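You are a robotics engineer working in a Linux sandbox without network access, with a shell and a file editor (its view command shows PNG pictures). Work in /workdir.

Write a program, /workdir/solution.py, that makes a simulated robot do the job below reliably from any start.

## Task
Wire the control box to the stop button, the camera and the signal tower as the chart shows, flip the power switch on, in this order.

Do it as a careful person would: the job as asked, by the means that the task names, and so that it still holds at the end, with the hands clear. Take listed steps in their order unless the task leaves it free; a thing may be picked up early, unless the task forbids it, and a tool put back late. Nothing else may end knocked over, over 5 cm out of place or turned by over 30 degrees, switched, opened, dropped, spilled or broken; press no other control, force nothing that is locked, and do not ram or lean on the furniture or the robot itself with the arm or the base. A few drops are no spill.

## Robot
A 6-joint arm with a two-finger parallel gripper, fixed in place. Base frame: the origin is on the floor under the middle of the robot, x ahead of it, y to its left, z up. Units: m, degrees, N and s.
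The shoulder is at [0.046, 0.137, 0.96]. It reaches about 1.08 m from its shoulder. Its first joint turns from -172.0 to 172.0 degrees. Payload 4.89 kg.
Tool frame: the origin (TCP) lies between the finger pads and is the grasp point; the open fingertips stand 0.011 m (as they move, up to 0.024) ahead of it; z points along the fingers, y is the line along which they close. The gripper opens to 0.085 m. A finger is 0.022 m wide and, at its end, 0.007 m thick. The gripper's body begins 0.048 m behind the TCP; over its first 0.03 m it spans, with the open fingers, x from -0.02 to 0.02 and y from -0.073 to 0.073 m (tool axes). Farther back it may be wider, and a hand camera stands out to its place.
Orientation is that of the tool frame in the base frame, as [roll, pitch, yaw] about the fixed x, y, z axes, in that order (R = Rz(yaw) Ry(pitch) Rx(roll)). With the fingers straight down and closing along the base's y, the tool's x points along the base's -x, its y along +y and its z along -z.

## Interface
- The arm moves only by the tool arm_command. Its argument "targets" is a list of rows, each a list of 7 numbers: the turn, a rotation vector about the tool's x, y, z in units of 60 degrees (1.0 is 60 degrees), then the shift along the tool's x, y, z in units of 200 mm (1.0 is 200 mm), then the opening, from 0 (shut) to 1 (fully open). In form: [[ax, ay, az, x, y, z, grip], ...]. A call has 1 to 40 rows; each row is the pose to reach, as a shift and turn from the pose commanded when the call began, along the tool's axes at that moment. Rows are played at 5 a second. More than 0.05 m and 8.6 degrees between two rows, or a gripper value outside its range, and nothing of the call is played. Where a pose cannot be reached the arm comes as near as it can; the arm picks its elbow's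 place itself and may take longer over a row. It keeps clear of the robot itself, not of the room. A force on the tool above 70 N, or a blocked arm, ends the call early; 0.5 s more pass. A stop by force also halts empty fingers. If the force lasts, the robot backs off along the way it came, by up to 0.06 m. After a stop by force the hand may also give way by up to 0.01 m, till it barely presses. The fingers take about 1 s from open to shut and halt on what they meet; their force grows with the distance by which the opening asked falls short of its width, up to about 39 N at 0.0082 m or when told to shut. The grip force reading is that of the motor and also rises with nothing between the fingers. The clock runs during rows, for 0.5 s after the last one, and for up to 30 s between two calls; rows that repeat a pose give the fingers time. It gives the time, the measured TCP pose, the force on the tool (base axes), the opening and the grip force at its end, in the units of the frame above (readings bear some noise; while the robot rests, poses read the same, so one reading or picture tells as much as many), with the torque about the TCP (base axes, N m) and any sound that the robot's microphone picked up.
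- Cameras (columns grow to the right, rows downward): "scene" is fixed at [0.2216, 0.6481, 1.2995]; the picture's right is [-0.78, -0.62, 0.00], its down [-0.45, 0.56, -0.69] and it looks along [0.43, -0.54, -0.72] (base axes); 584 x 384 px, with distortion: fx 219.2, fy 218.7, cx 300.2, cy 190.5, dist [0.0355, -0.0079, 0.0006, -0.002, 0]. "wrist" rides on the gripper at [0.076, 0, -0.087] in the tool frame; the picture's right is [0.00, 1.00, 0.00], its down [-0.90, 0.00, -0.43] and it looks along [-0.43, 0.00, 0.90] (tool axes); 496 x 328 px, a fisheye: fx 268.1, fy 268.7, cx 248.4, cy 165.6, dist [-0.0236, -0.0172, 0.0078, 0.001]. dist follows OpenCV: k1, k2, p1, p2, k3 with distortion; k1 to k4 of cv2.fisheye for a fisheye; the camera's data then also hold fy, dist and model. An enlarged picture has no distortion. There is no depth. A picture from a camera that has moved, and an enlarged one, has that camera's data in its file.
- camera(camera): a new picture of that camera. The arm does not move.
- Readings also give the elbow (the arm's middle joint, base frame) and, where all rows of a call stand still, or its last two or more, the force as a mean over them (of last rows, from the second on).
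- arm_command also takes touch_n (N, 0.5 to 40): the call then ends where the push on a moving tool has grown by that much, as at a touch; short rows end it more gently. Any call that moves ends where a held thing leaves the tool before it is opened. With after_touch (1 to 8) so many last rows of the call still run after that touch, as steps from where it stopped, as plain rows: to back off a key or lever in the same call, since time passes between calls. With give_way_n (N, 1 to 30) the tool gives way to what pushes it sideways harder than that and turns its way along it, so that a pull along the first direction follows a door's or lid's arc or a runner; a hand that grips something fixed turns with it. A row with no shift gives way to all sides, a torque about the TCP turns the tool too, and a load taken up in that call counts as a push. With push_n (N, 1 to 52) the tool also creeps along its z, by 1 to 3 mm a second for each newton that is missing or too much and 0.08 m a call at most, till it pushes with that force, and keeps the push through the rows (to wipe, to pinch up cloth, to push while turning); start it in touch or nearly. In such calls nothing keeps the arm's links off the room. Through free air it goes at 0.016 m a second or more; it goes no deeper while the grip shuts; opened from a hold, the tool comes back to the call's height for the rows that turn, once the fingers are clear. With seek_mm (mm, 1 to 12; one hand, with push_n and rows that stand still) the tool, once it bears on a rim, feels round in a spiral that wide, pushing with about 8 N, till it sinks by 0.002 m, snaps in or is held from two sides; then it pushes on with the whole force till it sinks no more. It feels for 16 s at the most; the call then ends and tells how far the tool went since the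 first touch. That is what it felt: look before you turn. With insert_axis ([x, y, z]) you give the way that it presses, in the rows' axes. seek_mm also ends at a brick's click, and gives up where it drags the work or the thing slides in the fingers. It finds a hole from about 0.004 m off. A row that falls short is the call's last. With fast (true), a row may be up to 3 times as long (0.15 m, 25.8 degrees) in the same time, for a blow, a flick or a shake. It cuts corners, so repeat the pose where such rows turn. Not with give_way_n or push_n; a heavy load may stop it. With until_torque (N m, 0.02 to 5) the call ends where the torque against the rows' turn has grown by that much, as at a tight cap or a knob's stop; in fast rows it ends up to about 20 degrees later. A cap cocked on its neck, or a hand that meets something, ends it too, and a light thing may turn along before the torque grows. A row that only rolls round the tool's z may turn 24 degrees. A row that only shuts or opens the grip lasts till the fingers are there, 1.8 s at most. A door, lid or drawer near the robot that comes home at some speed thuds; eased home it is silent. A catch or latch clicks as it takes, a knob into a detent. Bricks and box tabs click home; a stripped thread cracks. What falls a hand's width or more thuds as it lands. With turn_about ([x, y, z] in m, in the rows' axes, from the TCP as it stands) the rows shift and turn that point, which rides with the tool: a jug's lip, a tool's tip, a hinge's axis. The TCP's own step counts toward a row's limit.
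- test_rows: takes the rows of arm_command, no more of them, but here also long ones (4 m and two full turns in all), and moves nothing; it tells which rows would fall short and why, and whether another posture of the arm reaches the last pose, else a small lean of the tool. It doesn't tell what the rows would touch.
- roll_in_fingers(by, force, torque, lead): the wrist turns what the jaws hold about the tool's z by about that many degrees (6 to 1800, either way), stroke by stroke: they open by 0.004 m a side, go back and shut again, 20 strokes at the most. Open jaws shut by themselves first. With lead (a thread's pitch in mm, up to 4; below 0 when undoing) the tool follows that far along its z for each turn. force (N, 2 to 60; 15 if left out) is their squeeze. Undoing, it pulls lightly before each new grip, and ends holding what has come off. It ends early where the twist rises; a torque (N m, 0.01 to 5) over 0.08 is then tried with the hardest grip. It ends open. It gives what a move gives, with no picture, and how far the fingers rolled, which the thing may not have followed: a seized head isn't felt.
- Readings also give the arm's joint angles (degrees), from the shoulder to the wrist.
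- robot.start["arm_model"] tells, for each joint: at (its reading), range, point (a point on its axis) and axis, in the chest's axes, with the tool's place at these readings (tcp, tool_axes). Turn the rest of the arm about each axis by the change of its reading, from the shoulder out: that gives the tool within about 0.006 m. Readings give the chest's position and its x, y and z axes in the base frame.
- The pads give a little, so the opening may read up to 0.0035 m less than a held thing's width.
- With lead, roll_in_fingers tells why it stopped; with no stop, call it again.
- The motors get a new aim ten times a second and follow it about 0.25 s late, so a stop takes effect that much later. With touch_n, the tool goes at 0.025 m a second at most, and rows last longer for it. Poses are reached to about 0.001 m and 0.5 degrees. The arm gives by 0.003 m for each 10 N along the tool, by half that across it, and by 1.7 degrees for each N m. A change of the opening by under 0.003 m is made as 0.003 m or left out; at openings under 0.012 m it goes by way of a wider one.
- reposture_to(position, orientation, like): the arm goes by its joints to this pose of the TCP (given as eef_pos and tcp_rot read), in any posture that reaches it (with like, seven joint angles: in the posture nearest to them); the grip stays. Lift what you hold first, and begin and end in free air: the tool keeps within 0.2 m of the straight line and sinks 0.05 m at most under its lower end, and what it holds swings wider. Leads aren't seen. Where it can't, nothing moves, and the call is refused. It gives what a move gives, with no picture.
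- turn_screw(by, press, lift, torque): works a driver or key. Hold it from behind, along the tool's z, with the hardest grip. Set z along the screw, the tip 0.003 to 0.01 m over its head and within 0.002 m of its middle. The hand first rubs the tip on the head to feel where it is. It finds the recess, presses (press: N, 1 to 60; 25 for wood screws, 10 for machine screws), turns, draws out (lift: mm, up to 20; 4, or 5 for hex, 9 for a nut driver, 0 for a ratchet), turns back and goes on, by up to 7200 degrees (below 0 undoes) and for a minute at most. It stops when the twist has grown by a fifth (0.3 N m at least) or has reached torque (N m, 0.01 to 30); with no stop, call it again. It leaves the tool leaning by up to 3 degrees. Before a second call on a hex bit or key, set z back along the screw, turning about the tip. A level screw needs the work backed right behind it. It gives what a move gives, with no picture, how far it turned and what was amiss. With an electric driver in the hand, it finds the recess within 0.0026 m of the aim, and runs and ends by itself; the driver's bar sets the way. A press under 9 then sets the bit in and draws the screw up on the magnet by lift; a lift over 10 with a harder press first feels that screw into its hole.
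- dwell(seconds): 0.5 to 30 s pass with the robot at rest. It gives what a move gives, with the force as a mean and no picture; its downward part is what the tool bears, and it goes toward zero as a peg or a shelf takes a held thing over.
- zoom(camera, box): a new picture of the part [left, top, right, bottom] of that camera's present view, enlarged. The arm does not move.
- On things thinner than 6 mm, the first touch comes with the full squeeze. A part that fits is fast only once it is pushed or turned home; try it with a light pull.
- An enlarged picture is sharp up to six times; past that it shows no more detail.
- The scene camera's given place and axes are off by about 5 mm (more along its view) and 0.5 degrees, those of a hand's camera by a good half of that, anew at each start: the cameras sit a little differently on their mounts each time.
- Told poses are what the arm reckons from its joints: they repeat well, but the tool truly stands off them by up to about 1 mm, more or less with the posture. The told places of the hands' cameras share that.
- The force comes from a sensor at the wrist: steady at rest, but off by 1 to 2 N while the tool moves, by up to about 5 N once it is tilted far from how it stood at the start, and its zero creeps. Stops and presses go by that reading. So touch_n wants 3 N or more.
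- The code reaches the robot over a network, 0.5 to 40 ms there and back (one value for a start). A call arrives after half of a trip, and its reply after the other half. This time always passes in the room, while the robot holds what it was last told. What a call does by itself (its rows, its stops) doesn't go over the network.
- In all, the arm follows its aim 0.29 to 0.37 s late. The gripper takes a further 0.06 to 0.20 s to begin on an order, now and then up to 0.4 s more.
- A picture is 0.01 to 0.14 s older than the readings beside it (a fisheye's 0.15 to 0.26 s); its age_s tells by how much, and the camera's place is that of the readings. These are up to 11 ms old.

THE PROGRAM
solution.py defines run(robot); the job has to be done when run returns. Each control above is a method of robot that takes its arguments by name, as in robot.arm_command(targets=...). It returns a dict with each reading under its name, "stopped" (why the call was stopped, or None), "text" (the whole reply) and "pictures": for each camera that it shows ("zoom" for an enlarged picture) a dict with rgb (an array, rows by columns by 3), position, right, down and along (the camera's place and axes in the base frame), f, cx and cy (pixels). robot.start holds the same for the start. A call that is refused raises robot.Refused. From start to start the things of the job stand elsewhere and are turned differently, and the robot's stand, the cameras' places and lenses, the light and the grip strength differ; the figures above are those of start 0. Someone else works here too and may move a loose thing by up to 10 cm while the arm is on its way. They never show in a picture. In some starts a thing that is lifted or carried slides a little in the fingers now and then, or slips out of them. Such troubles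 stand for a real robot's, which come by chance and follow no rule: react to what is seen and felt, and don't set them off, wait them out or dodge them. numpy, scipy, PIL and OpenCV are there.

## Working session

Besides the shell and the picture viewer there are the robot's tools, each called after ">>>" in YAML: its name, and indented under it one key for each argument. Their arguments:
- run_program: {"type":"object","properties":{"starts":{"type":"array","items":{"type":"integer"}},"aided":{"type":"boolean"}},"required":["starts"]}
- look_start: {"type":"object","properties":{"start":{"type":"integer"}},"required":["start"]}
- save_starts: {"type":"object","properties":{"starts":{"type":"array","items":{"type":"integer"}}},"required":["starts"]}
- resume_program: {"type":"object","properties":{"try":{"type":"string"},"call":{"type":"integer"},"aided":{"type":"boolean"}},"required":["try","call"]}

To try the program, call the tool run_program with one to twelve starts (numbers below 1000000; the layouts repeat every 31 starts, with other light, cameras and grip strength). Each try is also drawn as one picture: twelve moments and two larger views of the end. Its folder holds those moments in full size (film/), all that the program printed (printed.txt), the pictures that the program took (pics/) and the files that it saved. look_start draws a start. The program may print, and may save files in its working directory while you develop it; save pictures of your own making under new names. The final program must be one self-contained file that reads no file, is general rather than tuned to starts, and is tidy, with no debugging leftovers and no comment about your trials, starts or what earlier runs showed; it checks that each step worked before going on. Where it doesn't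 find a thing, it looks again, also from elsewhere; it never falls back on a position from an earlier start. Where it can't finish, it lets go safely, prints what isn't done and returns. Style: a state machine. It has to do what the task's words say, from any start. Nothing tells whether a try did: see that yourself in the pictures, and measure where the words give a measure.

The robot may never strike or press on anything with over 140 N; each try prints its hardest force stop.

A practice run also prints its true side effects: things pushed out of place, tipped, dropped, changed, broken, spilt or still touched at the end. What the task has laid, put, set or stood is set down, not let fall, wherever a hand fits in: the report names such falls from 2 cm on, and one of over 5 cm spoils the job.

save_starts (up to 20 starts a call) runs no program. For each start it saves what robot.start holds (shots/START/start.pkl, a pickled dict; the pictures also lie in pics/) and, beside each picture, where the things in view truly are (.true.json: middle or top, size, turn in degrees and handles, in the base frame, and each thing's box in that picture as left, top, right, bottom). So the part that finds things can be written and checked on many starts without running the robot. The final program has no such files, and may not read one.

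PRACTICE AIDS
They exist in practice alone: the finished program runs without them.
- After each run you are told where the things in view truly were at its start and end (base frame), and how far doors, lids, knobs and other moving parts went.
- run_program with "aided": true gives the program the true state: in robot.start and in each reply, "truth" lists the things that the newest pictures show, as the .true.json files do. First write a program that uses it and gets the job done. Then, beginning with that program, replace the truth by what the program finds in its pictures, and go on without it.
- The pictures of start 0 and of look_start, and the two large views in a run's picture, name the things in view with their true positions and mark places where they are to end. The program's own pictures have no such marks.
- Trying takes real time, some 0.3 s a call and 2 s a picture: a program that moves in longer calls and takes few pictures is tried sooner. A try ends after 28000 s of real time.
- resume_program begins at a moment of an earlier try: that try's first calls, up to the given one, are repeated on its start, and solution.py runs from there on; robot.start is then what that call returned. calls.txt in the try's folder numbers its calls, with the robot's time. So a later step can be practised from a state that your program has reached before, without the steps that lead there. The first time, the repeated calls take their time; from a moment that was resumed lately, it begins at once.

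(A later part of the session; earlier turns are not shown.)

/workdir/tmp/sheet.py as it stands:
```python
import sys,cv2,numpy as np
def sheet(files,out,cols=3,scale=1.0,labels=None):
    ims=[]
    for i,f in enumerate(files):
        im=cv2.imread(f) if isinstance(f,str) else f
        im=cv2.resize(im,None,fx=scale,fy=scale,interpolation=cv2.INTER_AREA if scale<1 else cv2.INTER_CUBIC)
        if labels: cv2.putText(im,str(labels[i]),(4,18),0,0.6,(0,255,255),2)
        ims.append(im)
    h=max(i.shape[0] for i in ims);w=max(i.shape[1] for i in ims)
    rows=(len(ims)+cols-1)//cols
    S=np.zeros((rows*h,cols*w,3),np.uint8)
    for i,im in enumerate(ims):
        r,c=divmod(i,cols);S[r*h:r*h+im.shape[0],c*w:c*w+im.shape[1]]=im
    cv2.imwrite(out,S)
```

```bash
cd /workdir && grep -E '^   (map|tug|sure|doubtful|relay)|SETBACK' runs/023_start29/log.txt | head -60 | cut -c1-260; cat tmp/rs.py tmp/sub.py tmp/t_plan2.py tmp/sum.py
```

```text
   map [] {'red': [(-245, -99, -170), (112, -57, 9)], 'blue': [(-205, -51, 180), (198, -39, 0)], 'yellow': [(-93, -181, 180), (376, -211, -10)]}
   map [] {'red': [(-243, -101, -170), (112, -59, 9)], 'blue': [(-205, -51, 180), (198, -39, 0)], 'yellow': [(-93, -181, 180), (376, -211, -10)]}
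   sure 0 firm_grasp [ 0.16  -0.053]
   relay blue [-0.206 -0.052  0.006] [-0.221 -0.187  0.006]
   map [] {'red': [(-243, -101, -170), (112, -59, 9)], 'blue': [(-227, -187, -170), (148, -37, 9)], 'yellow': [(-93, -181, 180), (376, -211, -10)]}
   sure 0 firm_grasp [ 0.057 -0.122]
   tug blue [-0.042 -0.111  0.024] [-0.112 -0.232  0.024]
   map [] {'red': [(-247, -101, -170), (108, -83, 9)], 'blue': [(-311, -219, 160), (22, -89, 50)], 'yellow': [(-93, -181, 180), (374, -213, -10)]}
   map ['OUT'] {'red': [(34, -107, 9)], 'blue': [(-311, -219, 160), (12, -85, 50)], 'yellow': [(-93, -181, 180), (376, -211, -10)]}
   sure 0 firm_grasp [-0.066 -0.109]
   tug red [-0.051 -0.122  0.024] [-0.151 -0.122  0.024]
   map ['OUT'] {'red': [(-67, -107, 9)], 'blue': [(-311, -219, 160), (-87, -75, 100)], 'yellow': [(-95, -179, 170), (376, -211, -10)]}
   sure 0 firm_grasp [ 0.002 -0.108]
   tug red [-0.114 -0.115  0.024] [-0.044 -0.115  0.024]
   map ['OUT'] {'red': [(4, -105, 9)], 'blue': [(-311, -219, 170), (0, -69, 70)], 'yellow': [(-93, -181, 180), (376, -211, -10)]}
   sure 0 firm_grasp [-0.066 -0.106]
   tug red [-0.051 -0.116  0.024] [-0.121 -0.116  0.024]
   map ['OUT'] {'red': [(-61, -99, 40)], 'blue': [(-315, -219, 150), (-77, -63, 89)], 'yellow': [(-93, -181, 180), (376, -211, -10)]}
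   map ['OUT'] {'red': [(-117, -103, 59)], 'blue': [(-329, -217, 140), (-129, -33, 89)], 'yellow': [(-93, -181, 180), (376, -211, -10)]}
   map ['OUT'] {'red': [(-115, -103, 59)], 'blue': [(-65, -197, -170), (344, -159, 9)], 'yellow': [(-93, -181, 180), (376, -211, -10)]}
   map ['OUT', 'STOP'] {'red': [], 'blue': [(-67, -197, -170), (344, -159, 9)], 'yellow': [(-93, -181, 180), (376, -211, -10)]}
   map ['OUT', 'STOP'] {'red': [], 'blue': [(-65, -197, -170), (344, -159, 9)], 'yellow': [(-97, -175, 180), (350, -239, 0)]}
   sure 0 firm_grasp [-0.097 -0.14 ]
   tug yellow [-0.022 -0.169  0.024] [-0.022 -0.129  0.024]
   map ['OUT', 'STOP'] {'red': [], 'blue': [(-65, -197, -170), (344, -159, 9)], 'yellow': [(-97, -149, -170), (348, -239, -10)]}
   map ['OUT', 'STOP'] {'red': [], 'blue': [(-65, -197, -170), (344, -159, 9)], 'yellow': [(-79, -247, -160), (356, -241, -19)]}
   map ['OUT', 'STOP'] {'red': [], 'blue': [(-53, -159, 180), (346, -159, 19)], 'yellow': [(-81, -247, -149), (356, -241, -30)]}
   map ['OUT', 'STOP'] {'red': [], 'blue': [(-31, -127, 170), (356, -159, 29)], 'yellow': [(-83, -245, -160), (358, -243, -30)]}
   map ['OUT', 'STOP'] {'red': [], 'blue': [(-39, -123, 170), (356, -161, 19)], 'yellow': [(-83, -247, -149), (358, -243, -30)]}
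   map ['OUT', 'STOP'] {'red': [], 'blue': [(-41, -107, 170), (352, -163, 19)], 'yellow': [(-83, -247, -149), (356, -241, -30)]}
   map ['OUT', 'STOP'] {'red': [], 'blue': [(-39, -109, 170), (352, -165, 19)], 'yellow': [(-83, -247, -149), (356, -241, -30)]}
   map ['OUT', 'STOP'] {'red': [], 'blue': [(-35, -109, 160), (356, -165, 19)], 'yellow': [(-81, -247, -149), (356, -241, -30)]}
   map ['OUT', 'STOP'] {'red': [], 'blue': [(-37, -109, 160), (354, -167, 19)], 'yellow': [(-81, -247, -149), (358, -241, -30)]}
   map ['OUT', 'STOP'] {'red': [], 'blue': [(-35, -109, 160), (356, -167, 19)], 'yellow': [(-83, -247, -149), (358, -241, -30)]}
   map ['OUT', 'STOP'] {'red': [], 'blue': [(-39, -107, 160), (354, -169, 19)], 'yellow': [(-83, -247, -149), (358, -241, -30)]}
   map ['OUT', 'STOP'] {'red': [], 'blue': [(-39, -109, 160), (354, -169, 19)], 'yellow': [(-81, -247, -149), (358, -241, -30)]}
   map ['OUT', 'STOP'] {'red': [], 'blue': [(-37, -109, 160), (354, -171, 19)], 'yellow': [(-81, -247, -149), (358, -241, -30)]}
   map ['OUT', 'STOP'] {'red': [], 'blue': [(-37, -109, 160), (356, -171, 19)], 'yellow': [(-81, -247, -149), (358, -241, -30)]}
   map ['OUT', 'STOP'] {'red': [], 'blue': [(-37, -107, 160), (356, -173, 19)], 'yellow': [(-83, -247, -149), (358, -241, -30)]}
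   map ['OUT', 'STOP'] {'red': [], 'blue': [(-37, -109, 160), (354, -173, 19)], 'yellow': [(-83, -247, -149), (358, -241, -30)]}
   map ['OUT', 'STOP'] {'red': [], 'blue': [(-39, -107, 160), (354, -175, 19)], 'yellow': [(-83, -247, -149), (358, -241, -30)]}
   map ['OUT', 'STOP'] {'red': [], 'blue': [(-37, -109, 160), (354, -175, 19)], 'yellow': [(-83, -247, -149), (358, -241, -30)]}
   map ['OUT', 'STOP'] {'red': [], 'blue': [(-37, -109, 160), (358, -175, 9)], 'yellow': [(-81, -247, -149), (358, -241, -30)]}
   map ['OUT', 'STOP'] {'red': [], 'blue': [(-35, -109, 160), (354, -177, 19)], 'yellow': [(-83, -247, -149), (358, -241, -30)]}
   map ['OUT', 'STOP'] {'red': [], 'blue': [(-39, -107, 160), (358, -177, 9)], 'yellow': [(-83, -247, -149), (358, -241, -30)]}
   map ['OUT', 'STOP'] {'red': [], 'blue': [(-37, -109, 160), (356, -179, 19)], 'yellow': [(-81, -247, -149), (358, -241, -30)]}
   map ['OUT', 'STOP'] {'red': [], 'blue': [(-35, -109, 160), (358, -179, 9)], 'yellow': [(-83, -247, -149), (358, -241, -30)]}
   map ['OUT', 'STOP'] {'red': [], 'blue': [(-35, -109, 160), (358, -181, 9)], 'yellow': [(-83, -247, -149), (360, -241, -30)]}
   map ['OUT', 'STOP'] {'red': [], 'blue': [(-37, -109, 160), (356, -181, 9)], 'yellow': [(-83, -247, -149), (358, -241, -30)]}
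   map ['OUT', 'STOP'] {'red': [], 'blue': [(-35, -109, 160), (354, -183, 19)], 'yellow': [(-81, -247, -149), (360, -241, -30)]}
   map ['OUT', 'STOP'] {'red': [], 'blue': [(-39, -107, 160), (358, -183, 9)], 'yellow': [(-83, -247, -149), (358, -241, -30)]}
   map ['OUT', 'STOP'] {'red': [], 'blue': [(-35, -109, 160), (356, -185, 9)], 'yellow': [(-83, -247, -149), (360, -241, -30)]}
   map ['OUT', 'STOP'] {'red': [], 'blue': [(-37, -109, 160), (358, -185, 9)], 'yellow': [(-83, -247, -149), (358, -241, -30)]}
   map ['OUT', 'STOP'] {'red': [], 'blue': [(-37, -107, 160), (356, -187, 9)], 'yellow': [(-83, -247, -149), (358, -241, -30)]}
   map ['OUT', 'STOP'] {'red': [], 'blue': [(-37, -107, 160), (358, -187, 9)], 'yellow': [(-83, -247, -149), (360, -241, -30)]}
   map ['OUT', 'STOP'] {'red': [], 'blue': [(-37, -109, 170), (356, -189, 9)], 'yellow': [(-83, -247, -149), (360, -241, -30)]}
   map ['OUT', 'STOP'] {'red': [], 'blue': [(-37, -109, 170), (356, -189, 9)], 'yellow': [(-83, -247, -149), (358, -241, -30)]}
   map ['OUT', 'STOP'] {'red': [], 'blue': [(-37, -109, 160), (356, -191, 9)], 'yellow': [(-83, -247, -149), (360, -241, -30)]}
   map ['OUT', 'STOP'] {'red': [], 'blue': [(-37, -109, 170), (356, -191, 9)], 'yellow': [(-83, -247, -149), (358, -241, -30)]}
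   map ['OUT', 'STOP'] {'red': [], 'blue': [(-35, -109, 160), (356, -193, 9)], 'yellow': [(-83, -247, -149), (360, -241, -30)]}
import sys,glob;sys.path[:0]=['/workdir/tmp']
from sheet import sheet
# rs.py kind run [from to]
kind,run=sys.argv[1:3]
fs=sorted(glob.glob(f'/workdir/runs/{run}/{kind}*.jpg'))
if len(sys.argv)>3: fs=[f for f in fs if int(sys.argv[3])<=int(f[-7:-4])<=int(sys.argv[4])]
sheet(fs,'/workdir/tmp/a.png',*((3,0.55) if kind=='map' else (6,0.5)))
def sub(f, *pairs):
    p='/workdir/dev/'+f; s=open(p).read()
    for a,b in pairs:
        assert s.count(a)==1,(f,a,s.count(a))
        s=s.replace(a,b)
    open(p,'w').write(s)
# next move for saved overviews
import sys,time,fnmatch;sys.path[:0]=['/workdir/dev','/workdir/tmp']
from load import *
exec(src('p1_base.py','p2_arm.py','p3_sockets.py','p4_leads.py','p5_plans.py','p6_job.py'))
notes=[]
log=lambda *a:notes.append(' '.join(map(str,a))) if a[0].strip() in('sure','doubtful') else None;dev_map=lambda j:None
def job(e):
    d,n,(o,yaw,m),pic,seated,_=e
    i=int(d.split('start')[1]);F=Frame(o,yaw)
    class R: start=pickle.load(open(f'/workdir/shots/{i%31}/start.pkl','rb'))
    j=Job(R);j.survey=Survey(F);j.survey.mount=m;j.arm.frame=F
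    j.seated={s:j.home(s) for s in seated}
    j.map_table(pic); return j
r=lambda p:'(%d,%d)'%tuple(p[:2]*1e3)
if __name__=='__main__':
  seen=set()
  for e in pickle.load(open('/workdir/tmp/ov.pkl','rb')):
    d,n=e[:2]
    if not any(fnmatch.fnmatch(f'{d}#{n}',a) for a in sys.argv[1:] if a[0]!='-'): continue
    if '-first' in sys.argv:
        k=int(d.split('start')[1])%31
        if k in seen: continue
        seen.add(k)
    if '-tug' in sys.argv and not any(l.startswith('   tug') for l in e[5]): continue
    j=job(e);notes.clear()
    out=''.join(c[0]+''.join('tLF'[j.planner.ease(p)] for p in j.table.plugs[c])+' ' for c in LEADS)
    t=time.time(); j.blind_looks=2
    try:
        st=j.choose()
        while st.__name__=='plan_grasp': st=st()
    except Setback as ex: print(d,n,out,ex);continue
    if st.__name__=='pull_cord': w=f'TUG {j.tug.colour} {r(j.tug.grasp.pose.position)}->{r(j.tug.goal.position)} w{j.tug.grasp.opening}'
    elif j.plug: w=f'{j.plug.colour} {r(j.plug.position)}->{j.socket or r(j.spot.position)}'
    else: w=st.__name__
    print(d[:3]+d[9:],n,out,w,*notes,f'{time.time()-t:.1f}s')
import sys,glob,re
for d in sorted(glob.glob('/workdir/runs/'+sys.argv[1]),key=lambda d:(d.split('/')[-1][:3],int(d.split('start')[-1]))):
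    try: L=open(d+'/log.txt').read().splitlines()
    except: print(d,'no log'); continue
    st=[l.split()[1] for l in L if l.startswith('STATE')]
    snaps=[]
    for i,l in enumerate(L):
        if l.startswith('   push') and 'snap' in l:
            prev=[-float(re.search(r'\[\s*\S+\s+(\S+)',x).group(1)) for x in L[max(0,i-30):i+1] if x.startswith('   push')][-3:]
            snaps.append(int(max(prev)))
    t=[re.search(r't=(\S+)',l).group(1) for l in L if l.startswith('#') and ' t=' in l][-1]
    print(d.split('/')[-1],'t',t,[l for l in L if l.startswith('real')],{k:st.count(k) for k in ('look_over','lay_plug','pull_cord','push_home','retake_plug')},snaps,[l[10:17]+l[-6:] for l in L if 'rocker' in l])
    for i,l in enumerate(L):
        if l.startswith('SETBACK'):
            n=[x.split()[0] for x in L[:i] if x.startswith('#')]
            print('     ',n[-1] if n else '',l[8:150])
```

```bash
cd /workdir && python3 tmp/rs.py map 023_start29 0 230 && sed -n '/^#205 /,/^#245 /p' runs/023_start29/log.txt | cut -c1-220
```

```text
#205 t=546.6 rows=3 p=[0.4715, 0.5658, 0.7684] r=[179.8, 0.1, 15.1] F=[0.6, -0.5, 0.7] w=0.0029 j7=-152.1 el=87.7   
#206 t=548.5 rows=4 p=[0.4715, 0.5658, 0.7684] r=[179.8, 0.1, 15.1] F=[0.69, -0.57, 0.61] w=0.016 j7=-152.1 el=87.7   
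STATE look_over
#207 t=552.1 rows=5 p=[0.4719, 0.5659, 0.8305] r=[179.8, 0.1, 15.1] F=[0.4, -0.41, -0.31] w=0.016 j7=-152.2 el=85.9   
#208 t=561.6 rows=19 p=[0.5137, 0.5822, 1.0264] r=[-180.0, -5.7, -89.9] F=[0.73, -0.2, 0.18] w=0.016 j7=-47.0 el=57.1   
#209 t=564.0 rows=4 p=[0.5137, 0.5822, 1.0264] r=[-180.0, -5.7, -89.9] F=[0.88, -0.22, 0.22] w=0.0851 j7=-47.0 el=57.1   
#210 camera
   plug? blue [ 0.344 -0.16 ] 10.0 1.38 [12, 1]
   plug? blue [-0.066 -0.198] 190.0 1.15 [12, 1]
   plug? yellow [-0.098 -0.15 ] 190.0 1.34 [12, 1]
   plug? yellow [ 0.348 -0.24 ] 350.0 1.33 [12, 1]
   map ['OUT', 'STOP'] {'red': [], 'blue': [(-65, -197, -170), (344, -159, 9)], 'yellow': [(-97, -149, -170), (348, -239, -10)]}
STATE choose
STATE plan_grasp
STATE hover_over_plug
#211 t=567.4 rows=4 p=[0.5137, 0.5822, 1.0264] r=[-180.0, -5.7, -89.9] F=[0.89, -0.25, 0.21] w=0.0296 j7=-47.0 el=57.1   
#212 t=571.6 rows=18 p=[0.4032, 0.5458, 0.8265] r=[-179.9, 20.1, 10.3] F=[0.59, -2.4, 1.07] w=0.0296 j7=-150.0 el=84.0   
#213 zoom
   fit yellow 0.96 [ -94.  -150.8    8. ] -163.5 moved [-3.8  1.5  0.6] TRUE-est [-1.  -0.5 -0. ] dh=0.4 tilt=90 pitch=1.0
STATE take_plug
#214 t=572.8 rows=2 p=[0.4062, 0.5466, 0.797] r=[-179.9, 20.1, 16.5] F=[0.7, -2.6, 1.1] w=0.0296 j7=-155.6 el=83.2   
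#215 t=574.2 rows=2 p=[0.4064, 0.5456, 0.7788] r=[-179.9, 20.1, 16.5] F=[1.0, -2.6, 0.6] w=0.0296 j7=-155.6 el=83.9   
#216 t=576.5 rows=8 p=[0.4064, 0.5462, 0.7661] r=[-179.9, 20.1, 16.5] F=[0.9, -2.7, 1.5] w=0.0296 j7=-155.5 el=84.1  stopped in row 8: the force on the tool changed by as much as was asked; the commanded pose now lies on
   short -0.6
#217 t=577.4 rows=1 p=[0.4064, 0.5463, 0.7661] r=[-179.9, 20.1, 16.5] F=[1.2, -2.5, 1.4] w=0.0296 j7=-155.6 el=84.1   
#218 t=579.4 rows=4 p=[0.4068, 0.546, 0.7668] r=[-179.9, 20.1, 16.5] F=[1.42, -3.53, 2.71] w=0.016 j7=-155.5 el=84.1   
STATE lay_plug
#219 t=586.0 rows=9 p=[0.4262, 0.4499, 0.8108] r=[-179.8, 20.2, 0.4] F=[0.5, -2.3, 0.5] w=0.016 j7=-149.2 el=97.9   
#220 t=587.9 rows=4 p=[0.4261, 0.4501, 0.7779] r=[-179.8, 20.2, 0.0] F=[0.6, -2.3, 0.7] w=0.016 j7=-148.8 el=99.0   
#221 t=590.1 rows=7 p=[0.4263, 0.4501, 0.7668] r=[-179.8, 20.2, 0.0] F=[0.6, -2.1, 1.0] w=0.016 j7=-148.8 el=99.3  stopped in row 7: the force on the tool changed by as much as was asked; the commanded pose now lies on t
#222 t=591.8 rows=4 p=[0.4263, 0.4501, 0.7668] r=[-179.8, 20.2, 0.0] F=[0.87, -1.96, 1.15] w=0.0283 j7=-148.8 el=99.3   
STATE look_over
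#223 t=595.4 rows=5 p=[0.426, 0.4501, 0.8296] r=[-179.8, 20.2, 0.0] F=[0.66, -2.47, 0.45] w=0.0283 j7=-148.8 el=97.3   
#224 t=607.0 rows=17 p=[0.5132, 0.5824, 1.0262] r=[-179.9, -5.5, -90.0] F=[0.56, -0.6, 0.53] w=0.0283 j7=-46.8 el=57.4   
#225 t=609.2 rows=4 p=[0.5132, 0.5824, 1.0262] r=[-179.9, -5.5, -90.0] F=[0.62, -0.68, 0.47] w=0.0851 j7=-46.8 el=57.4   
#226 camera
   plug? blue [ 0.344 -0.16 ] 10.0 1.37 [12, 1]
   plug? blue [-0.066 -0.198] 190.0 1.18 [12, 1]
   plug? yellow [ 0.356 -0.242] 340.0 1.33 [12, 1]
   plug? yellow [-0.08  -0.248] 200.0 1.33 [12, 1]
   map ['OUT', 'STOP'] {'red': [], 'blue': [(-65, -197, -170), (344, -159, 9)], 'yellow': [(-79, -247, -160), (356, -241, -19)]}
STATE choose
STATE plan_grasp
STATE hover_over_plug
#227 t=612.6 rows=4 p=[0.5132, 0.5824, 1.0262] r=[-179.9, -5.5, -90.0] F=[0.61, -0.67, 0.44] w=0.0308 j7=-46.8 el=57.4   
#228 t=616.8 rows=18 p=[0.4355, 0.498, 0.8262] r=[-179.9, 20.0, 10.1] F=[0.49, -2.11, 0.77] w=0.0308 j7=-154.5 el=87.4   
#229 zoom
   fit blue 0.8 [ -65.2 -196.4    6.8] -174.5 moved [-1.1 -1.5  0.3] TRUE-est [-2.1  0.2  0.8] dh=102.5 tilt=90 pitch=4.6
STATE take_plug
#230 t=618.1 rows=2 p=[0.4358, 0.499, 0.7964] r=[-180.0, 20.0, 5.8] F=[0.5, -2.1, 1.1] w=0.0308 j7=-150.8 el=89.1   
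#231 t=619.4 rows=2 p=[0.4358, 0.4987, 0.7785] r=[-179.9, 20.0, 5.8] F=[0.5, -2.2, 0.8] w=0.0308 j7=-150.8 el=89.7   
#232 t=621.7 rows=8 p=[0.4359, 0.4989, 0.7659] r=[-179.9, 20.0, 5.8] F=[0.9, -2.6, 0.9] w=0.0308 j7=-150.8 el=90.0  stopped in row 8: the force on the tool changed by as much as was asked; the commanded pose now lies on 
   short -0.8
#233 t=622.6 rows=1 p=[0.4359, 0.4989, 0.7659] r=[-179.9, 20.0, 5.8] F=[0.8, -2.5, 0.8] w=0.0308 j7=-150.8 el=90.0   
#234 t=625.0 rows=4 p=[0.4359, 0.499, 0.7669] r=[-179.9, 20.0, 5.8] F=[0.88, -2.19, 1.8] w=0.0127 j7=-150.8 el=90.0   
STATE lay_plug
#235 t=629.2 rows=6 p=[0.4461, 0.5356, 0.8122] r=[-179.9, 20.0, 5.8] F=[0.5, -2.4, 0.3] w=0.0127 j7=-148.9 el=81.5   
#236 t=631.2 rows=4 p=[0.4465, 0.5354, 0.779] r=[-179.9, 20.0, 5.8] F=[0.9, -2.5, 0.6] w=0.0127 j7=-149.0 el=82.5   
#237 t=633.2 rows=7 p=[0.4461, 0.5357, 0.7668] r=[-179.9, 20.0, 5.8] F=[0.5, -2.3, 2.7] w=0.0127 j7=-149.0 el=82.8   
#238 t=634.9 rows=4 p=[0.4463, 0.5359, 0.7664] r=[-179.9, 20.0, 5.8] F=[0.93, -1.16, 3.02] w=0.0249 j7=-149.0 el=82.8   
STATE look_over
#239 t=638.6 rows=5 p=[0.4462, 0.5353, 0.83] r=[-179.9, 20.0, 5.8] F=[0.75, -2.44, 0.43] w=0.0249 j7=-149.0 el=80.8   
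#240 t=648.6 rows=18 p=[0.5141, 0.5821, 1.026] r=[180.0, -5.6, -89.8] F=[0.33, -0.59, 0.16] w=0.0249 j7=-47.0 el=57.2   
#241 t=650.8 rows=4 p=[0.5141, 0.5822, 1.0261] r=[180.0, -5.6, -89.8] F=[0.27, -0.58, 0.11] w=0.0851 j7=-47.0 el=57.2   
#242 camera
   plug? blue [ 0.346 -0.16 ] 20.0 1.29 [12, 1]
   plug? blue [-0.054 -0.16 ] 180.0 1.23 [12, 1]
   plug? yellow [ 0.356 -0.242] 330.0 1.31 [12, 1]
   plug? yellow [-0.082 -0.248] 210.0 1.31 [12, 1]
   map ['OUT', 'STOP'] {'red': [], 'blue': [(-53, -159, 180), (346, -159, 19)], 'yellow': [(-81, -247, -149), (356, -241, -30)]}
STATE choose
STATE plan_grasp
STATE hover_over_plug
#243 t=654.2 rows=4 p=[0.5141, 0.5822, 1.0261] r=[180.0, -5.6, -89.8] F=[0.25, -0.58, 0.06] w=0.0312 j7=-47.0 el=57.2   
#244 t=658.2 rows=17 p=[0.4473, 0.5348, 0.8266] r=[179.9, 20.0, -0.1] F=[0.88, -2.05, 0.73] w=0.0312 j7=-143.7 el=82.3   
#245 zoom
```

View /workdir/tmp/a.png

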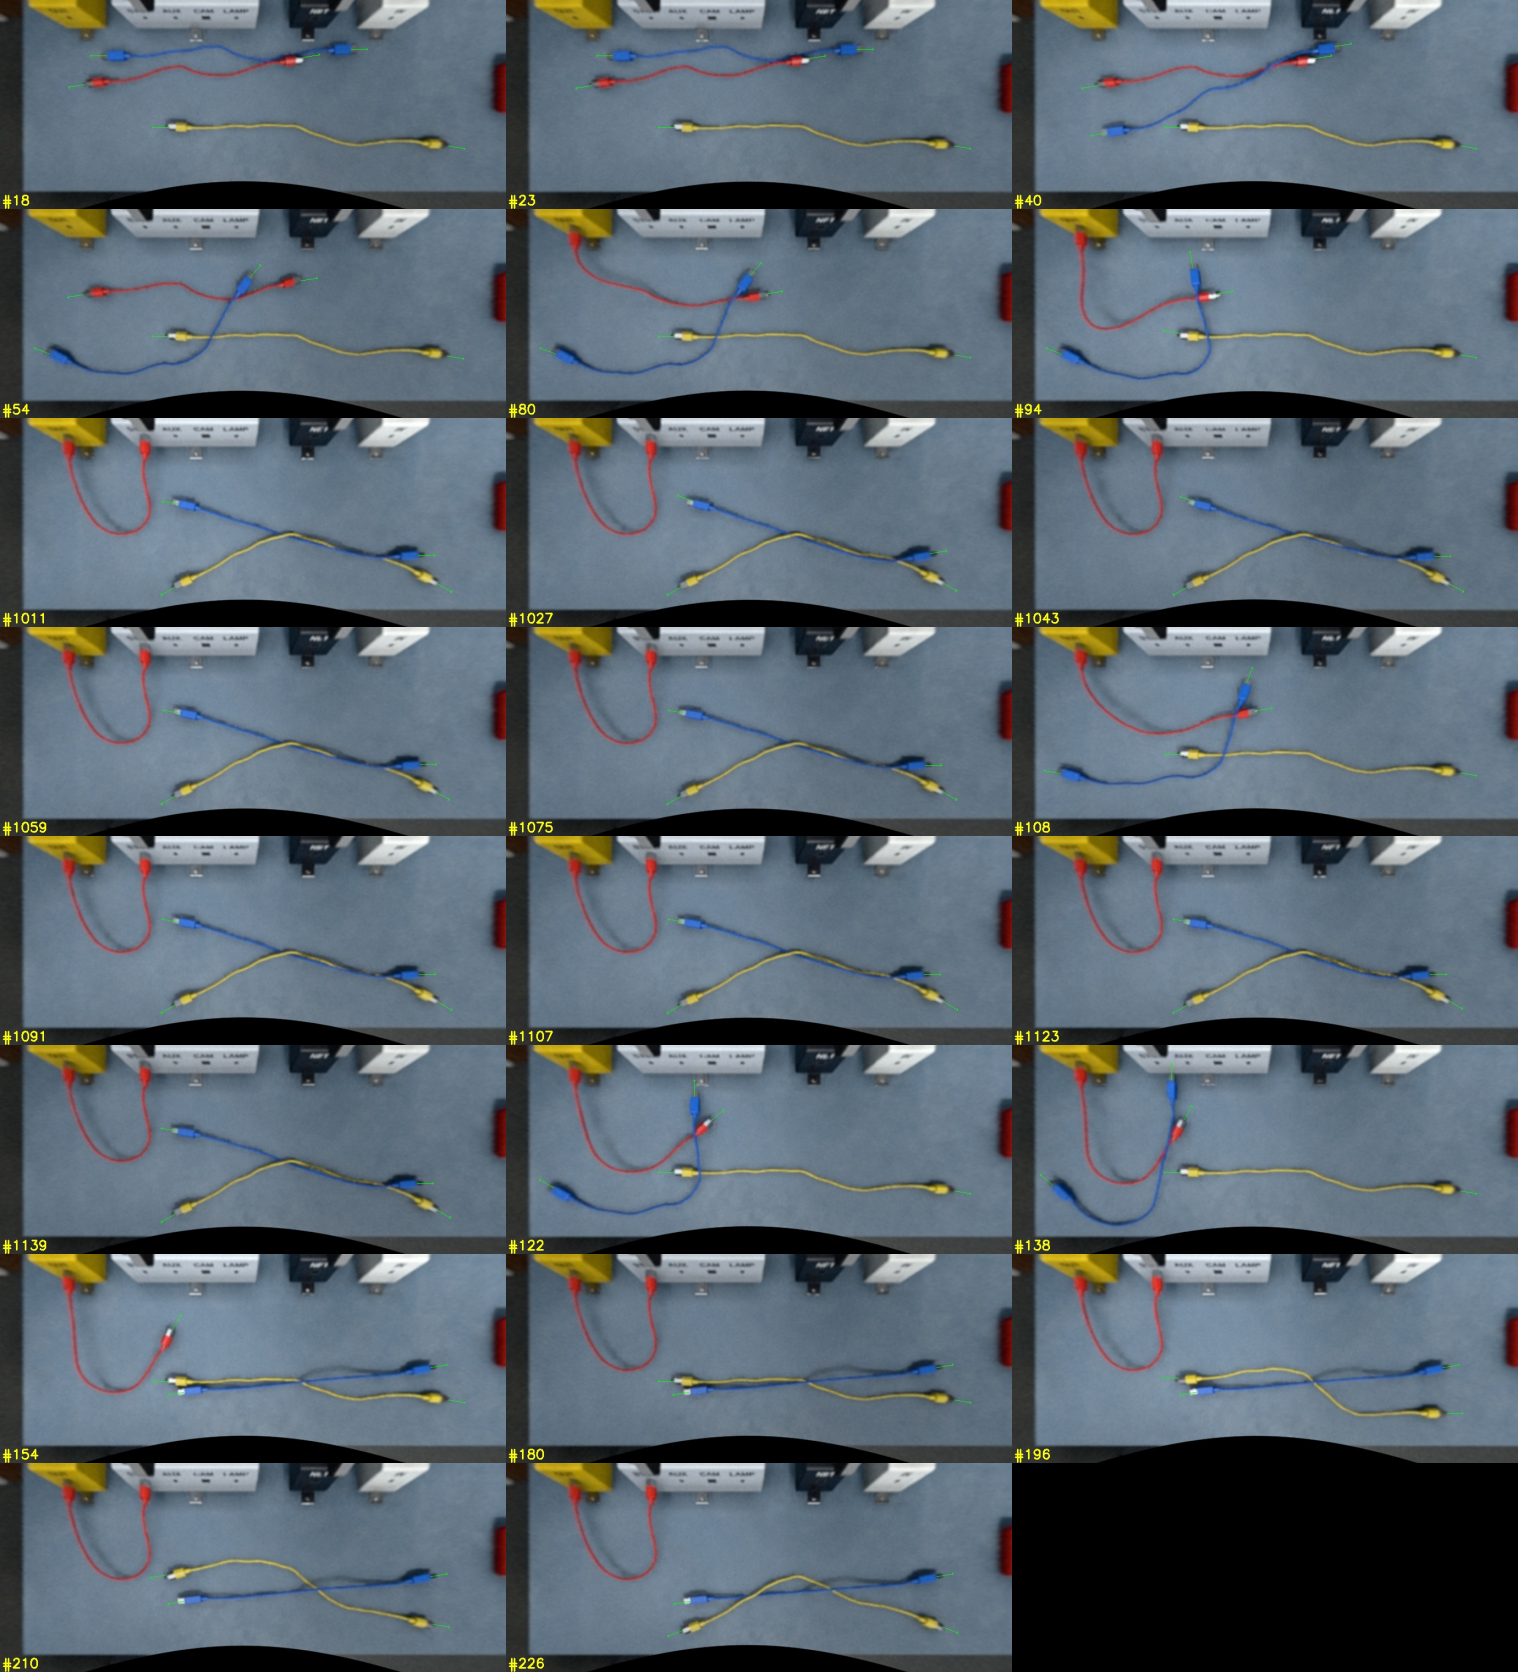

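```bash
cd /workdir && cat tmp/e5.py | head -60; cat dev/ex_roll.py; cat tmp/ov_data.py; ls tmp
```

```text
from sub import sub
sub('p2_arm.py',
("""    outside = np.maximum(boxes[:, 0] - points, points - boxes[:, 1])
    gaps = np.linalg.norm(np.maximum(outside, 0), axis=2) + np.minimum(outside.max(axis=2), 0)
""","""    beyond = np.maximum(boxes[:, 0] - points, points - boxes[:, 1])
    gaps = np.linalg.norm(np.maximum(beyond, 0), axis=2) + np.minimum(beyond.max(axis=2), 0)
"""))
sub('p1_base.py',
("    gap = (mark_b - mark_a)[:2]\n","    apart = (mark_b - mark_a)[:2]\n"),
("    for height in np.roots([spread @ spread, 2 * spread @ offset, offset @ offset - gap @ gap]):",
 "    powers = [spread @ spread, 2 * spread @ offset, offset @ offset - apart @ apart]\n    for height in np.roots(powers):"),
("heading_of(gap)","heading_of(apart)"))
sub('p3_sockets.py',
("outside = np.maximum(abs(x)","beyond = np.maximum(abs(x)"),
("outside = np.hypot(x, z)","beyond = np.hypot(x, z)"),
("(outside > 0) & (outside < 0.0009) if socket == \"NET\" else outside > 0","(beyond > 0) & (beyond < 0.0009) if socket == \"NET\" else beyond > 0"))
sub('p5_plans.py',
("""        for opening in (0.016, 0.024, 0.034):
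            if any_near(avoided, point, heading, 0.022, opening / 2 + 0.009):
                return None
            if not any_near(covered, point, heading, 0.013, opening / 2 + 0.009, opening / 2 - 0.002):
                grasps = (Grasp(pinching(point, heading + half_turn, tilt), opening, False)
""","""        for half in (0.008, 0.012, 0.017):
            if any_near(avoided, point, heading, 0.022, half + 0.009):
                return None
            if not any_near(covered, point, heading, 0.013, half + 0.009, beyond=half - 0.002):
                grasps = (Grasp(pinching(point, heading + half_turn, tilt), 2 * half, False)
"""),
("""        tails = [plug.place(TAIL * X) for plug in self.table.seated.values() if plug.colour == colour]
""","""        seated = self.table.seated.values()
        tails = [plug.place(TAIL * X) for plug in seated if plug.colour == colour]
"""),
('''"""Where a plug's cord can be pinched: the point, the cord from the plug to it, the grasp."""''',
 '''"""Where a plug's cord can be pinched: each point, its way from the plug, and the grasp."""'''),
("""            followers, rest = [plug, *self.mates(plug), *caught], LEADS[colour].cord_length - stretch
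""","""            followers = [plug, *self.mates(plug), *caught]
            rest = LEADS[colour].cord_length - stretch
"""),
("cost = (0.15 * gap(point, goal) + 0.1 * stretch + crowding - self.openness(moved))","cost = 0.15 * gap(point, goal) + 0.1 * stretch + crowding - self.openness(moved)"),
('''        """A move that frees a plug. Failing that, unless it must do so surely, one that may help."""
''','''        """A move that frees a plug; else, unless it has to do so surely, one that may help.

        The kinds of moves, best first: of its lead alone, of a plug that lies beside it, of the
        lead's other plug so that this can serve as a handle, and of several cords together.
        """
'''),
("""        kinds = [chain(self.relays(plug), self.tugs(plug, self.others[plug.colour], 0.03)),
                 chain(*map(self.relays, neighbours)),
""","""        stuck = [mate for mate in self.mates(plug) if not self.ease(mate)]
        kinds = [chain(self.relays(plug), self.tugs(plug, self.others[plug.colour], 0.03)),
                 chain(*map(self.relays, neighbours)),
                 chain(*(self.tugs(mate, self.others[plug.colour], 0.03) for mate in stuck)),
"""))

# ---- dev: lay a blue plug down rolled, to see whether it stays so
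_plan = [60.0, 60.0]
_set_down = Job.set_down
def _sd(self):
    if self.held.colour == 'blue' and _plan:
        lean = _plan.pop(0) * (1 if self.robot.start['eef_pos'][0] * 1e4 % 2 < 1 else -1)
        p = self.held_plug()
        pose = Pose.putting(self.held.position, [*p.position[:2], 0.034], p.heading, self.arm.pose.tilt, lean)
        log('   ROLL', lean, min(pose.place(hand_balls(0.03)[0])[:, 2] - hand_balls(0.03)[1]))
        self.arm.move(pose.shifted(Z * 0.02), pose, step=0.01, touch=6.0)
        self.held = None
        self.arm.set_opening(0.03)
        self.arm.move(self.arm.pose.shifted(Z * 0.08))
        return
    return _set_down(self)
Job.set_down = _sd
_map = Job.map_table
def _mt(self, picture):
    _map(self, picture)
    log('   BLUE', [(np.round(self.arm.frame.from_base(t['centre']), 3), t['yaw'], t['tilt'], t['foot_top_z']) for t in self.robot.truth if t['name'] == 'blue plug'])
Job.map_table = _mt
MOST_OVERVIEWS = 9
# collects overview pictures -> tmp/ov.pkl: (run, n, survey, picture, seated names, log lines up to the next map)
import sys,re,ast;sys.path[:0]=['/workdir/dev','/workdir/tmp']
from load import *
out=[]
for d in sorted(glob.glob('/workdir/runs/0[1-9][0-9]_*')):
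    if int(d.split('/')[-1][:3])<13 or not all(os.path.exists(d+f) for f in ('/pics.pkl','/sv.pkl','/log.txt')): continue
    sv=pickle.load(open(d+'/sv.pkl','rb'))
    P={p['n']:p for p in pics(d) if p['cam']=='wrist'}
    last=None; cur=None
    for l in open(d+'/log.txt').read().splitlines():
        m=re.match(r'#(\d+) camera',l)
        if m: last=int(m.group(1))
        if l.startswith('   map ') and last in P:
            seated=ast.literal_eval(l[7:l.index(']')+1])
            if cur and cur[0]==d.split('/')[-1] and cur[1]==last: out.pop()
            cur=[d.split('/')[-1],last,sv,P[last]['pic'],seated,[]]; out.append(cur)
        elif cur is not None and not l.startswith('#'): cur[5].append(l)
pickle.dump(out,open('/workdir/tmp/ov.pkl','wb')); print(len(out))
a.png
b.png
e1.py
e2.py
e3.py
e4.py
e5.py
first.txt
held_data.py
ov.pkl
ov_data.py
p4_old.py
pairs.pkl
pairs_old.pkl
plan_after.txt
plan_before.txt
rs.py
s0.png
s1.png
s2.png
sheet.py
sub.py
sum.py
t1.py
t2.py
t_cmp.py
t_conv.py
t_fit.py
t_hang.py
t_held.py
t_light.py
t_lying.py
t_map.py
t_model.py
t_model2.py
t_model3.py
t_ov.py
t_pairs.py
t_plan.py
t_plan2.py
t_rig.py
t_slide.py
tidy.py
tugs.txt
v_map.py
```

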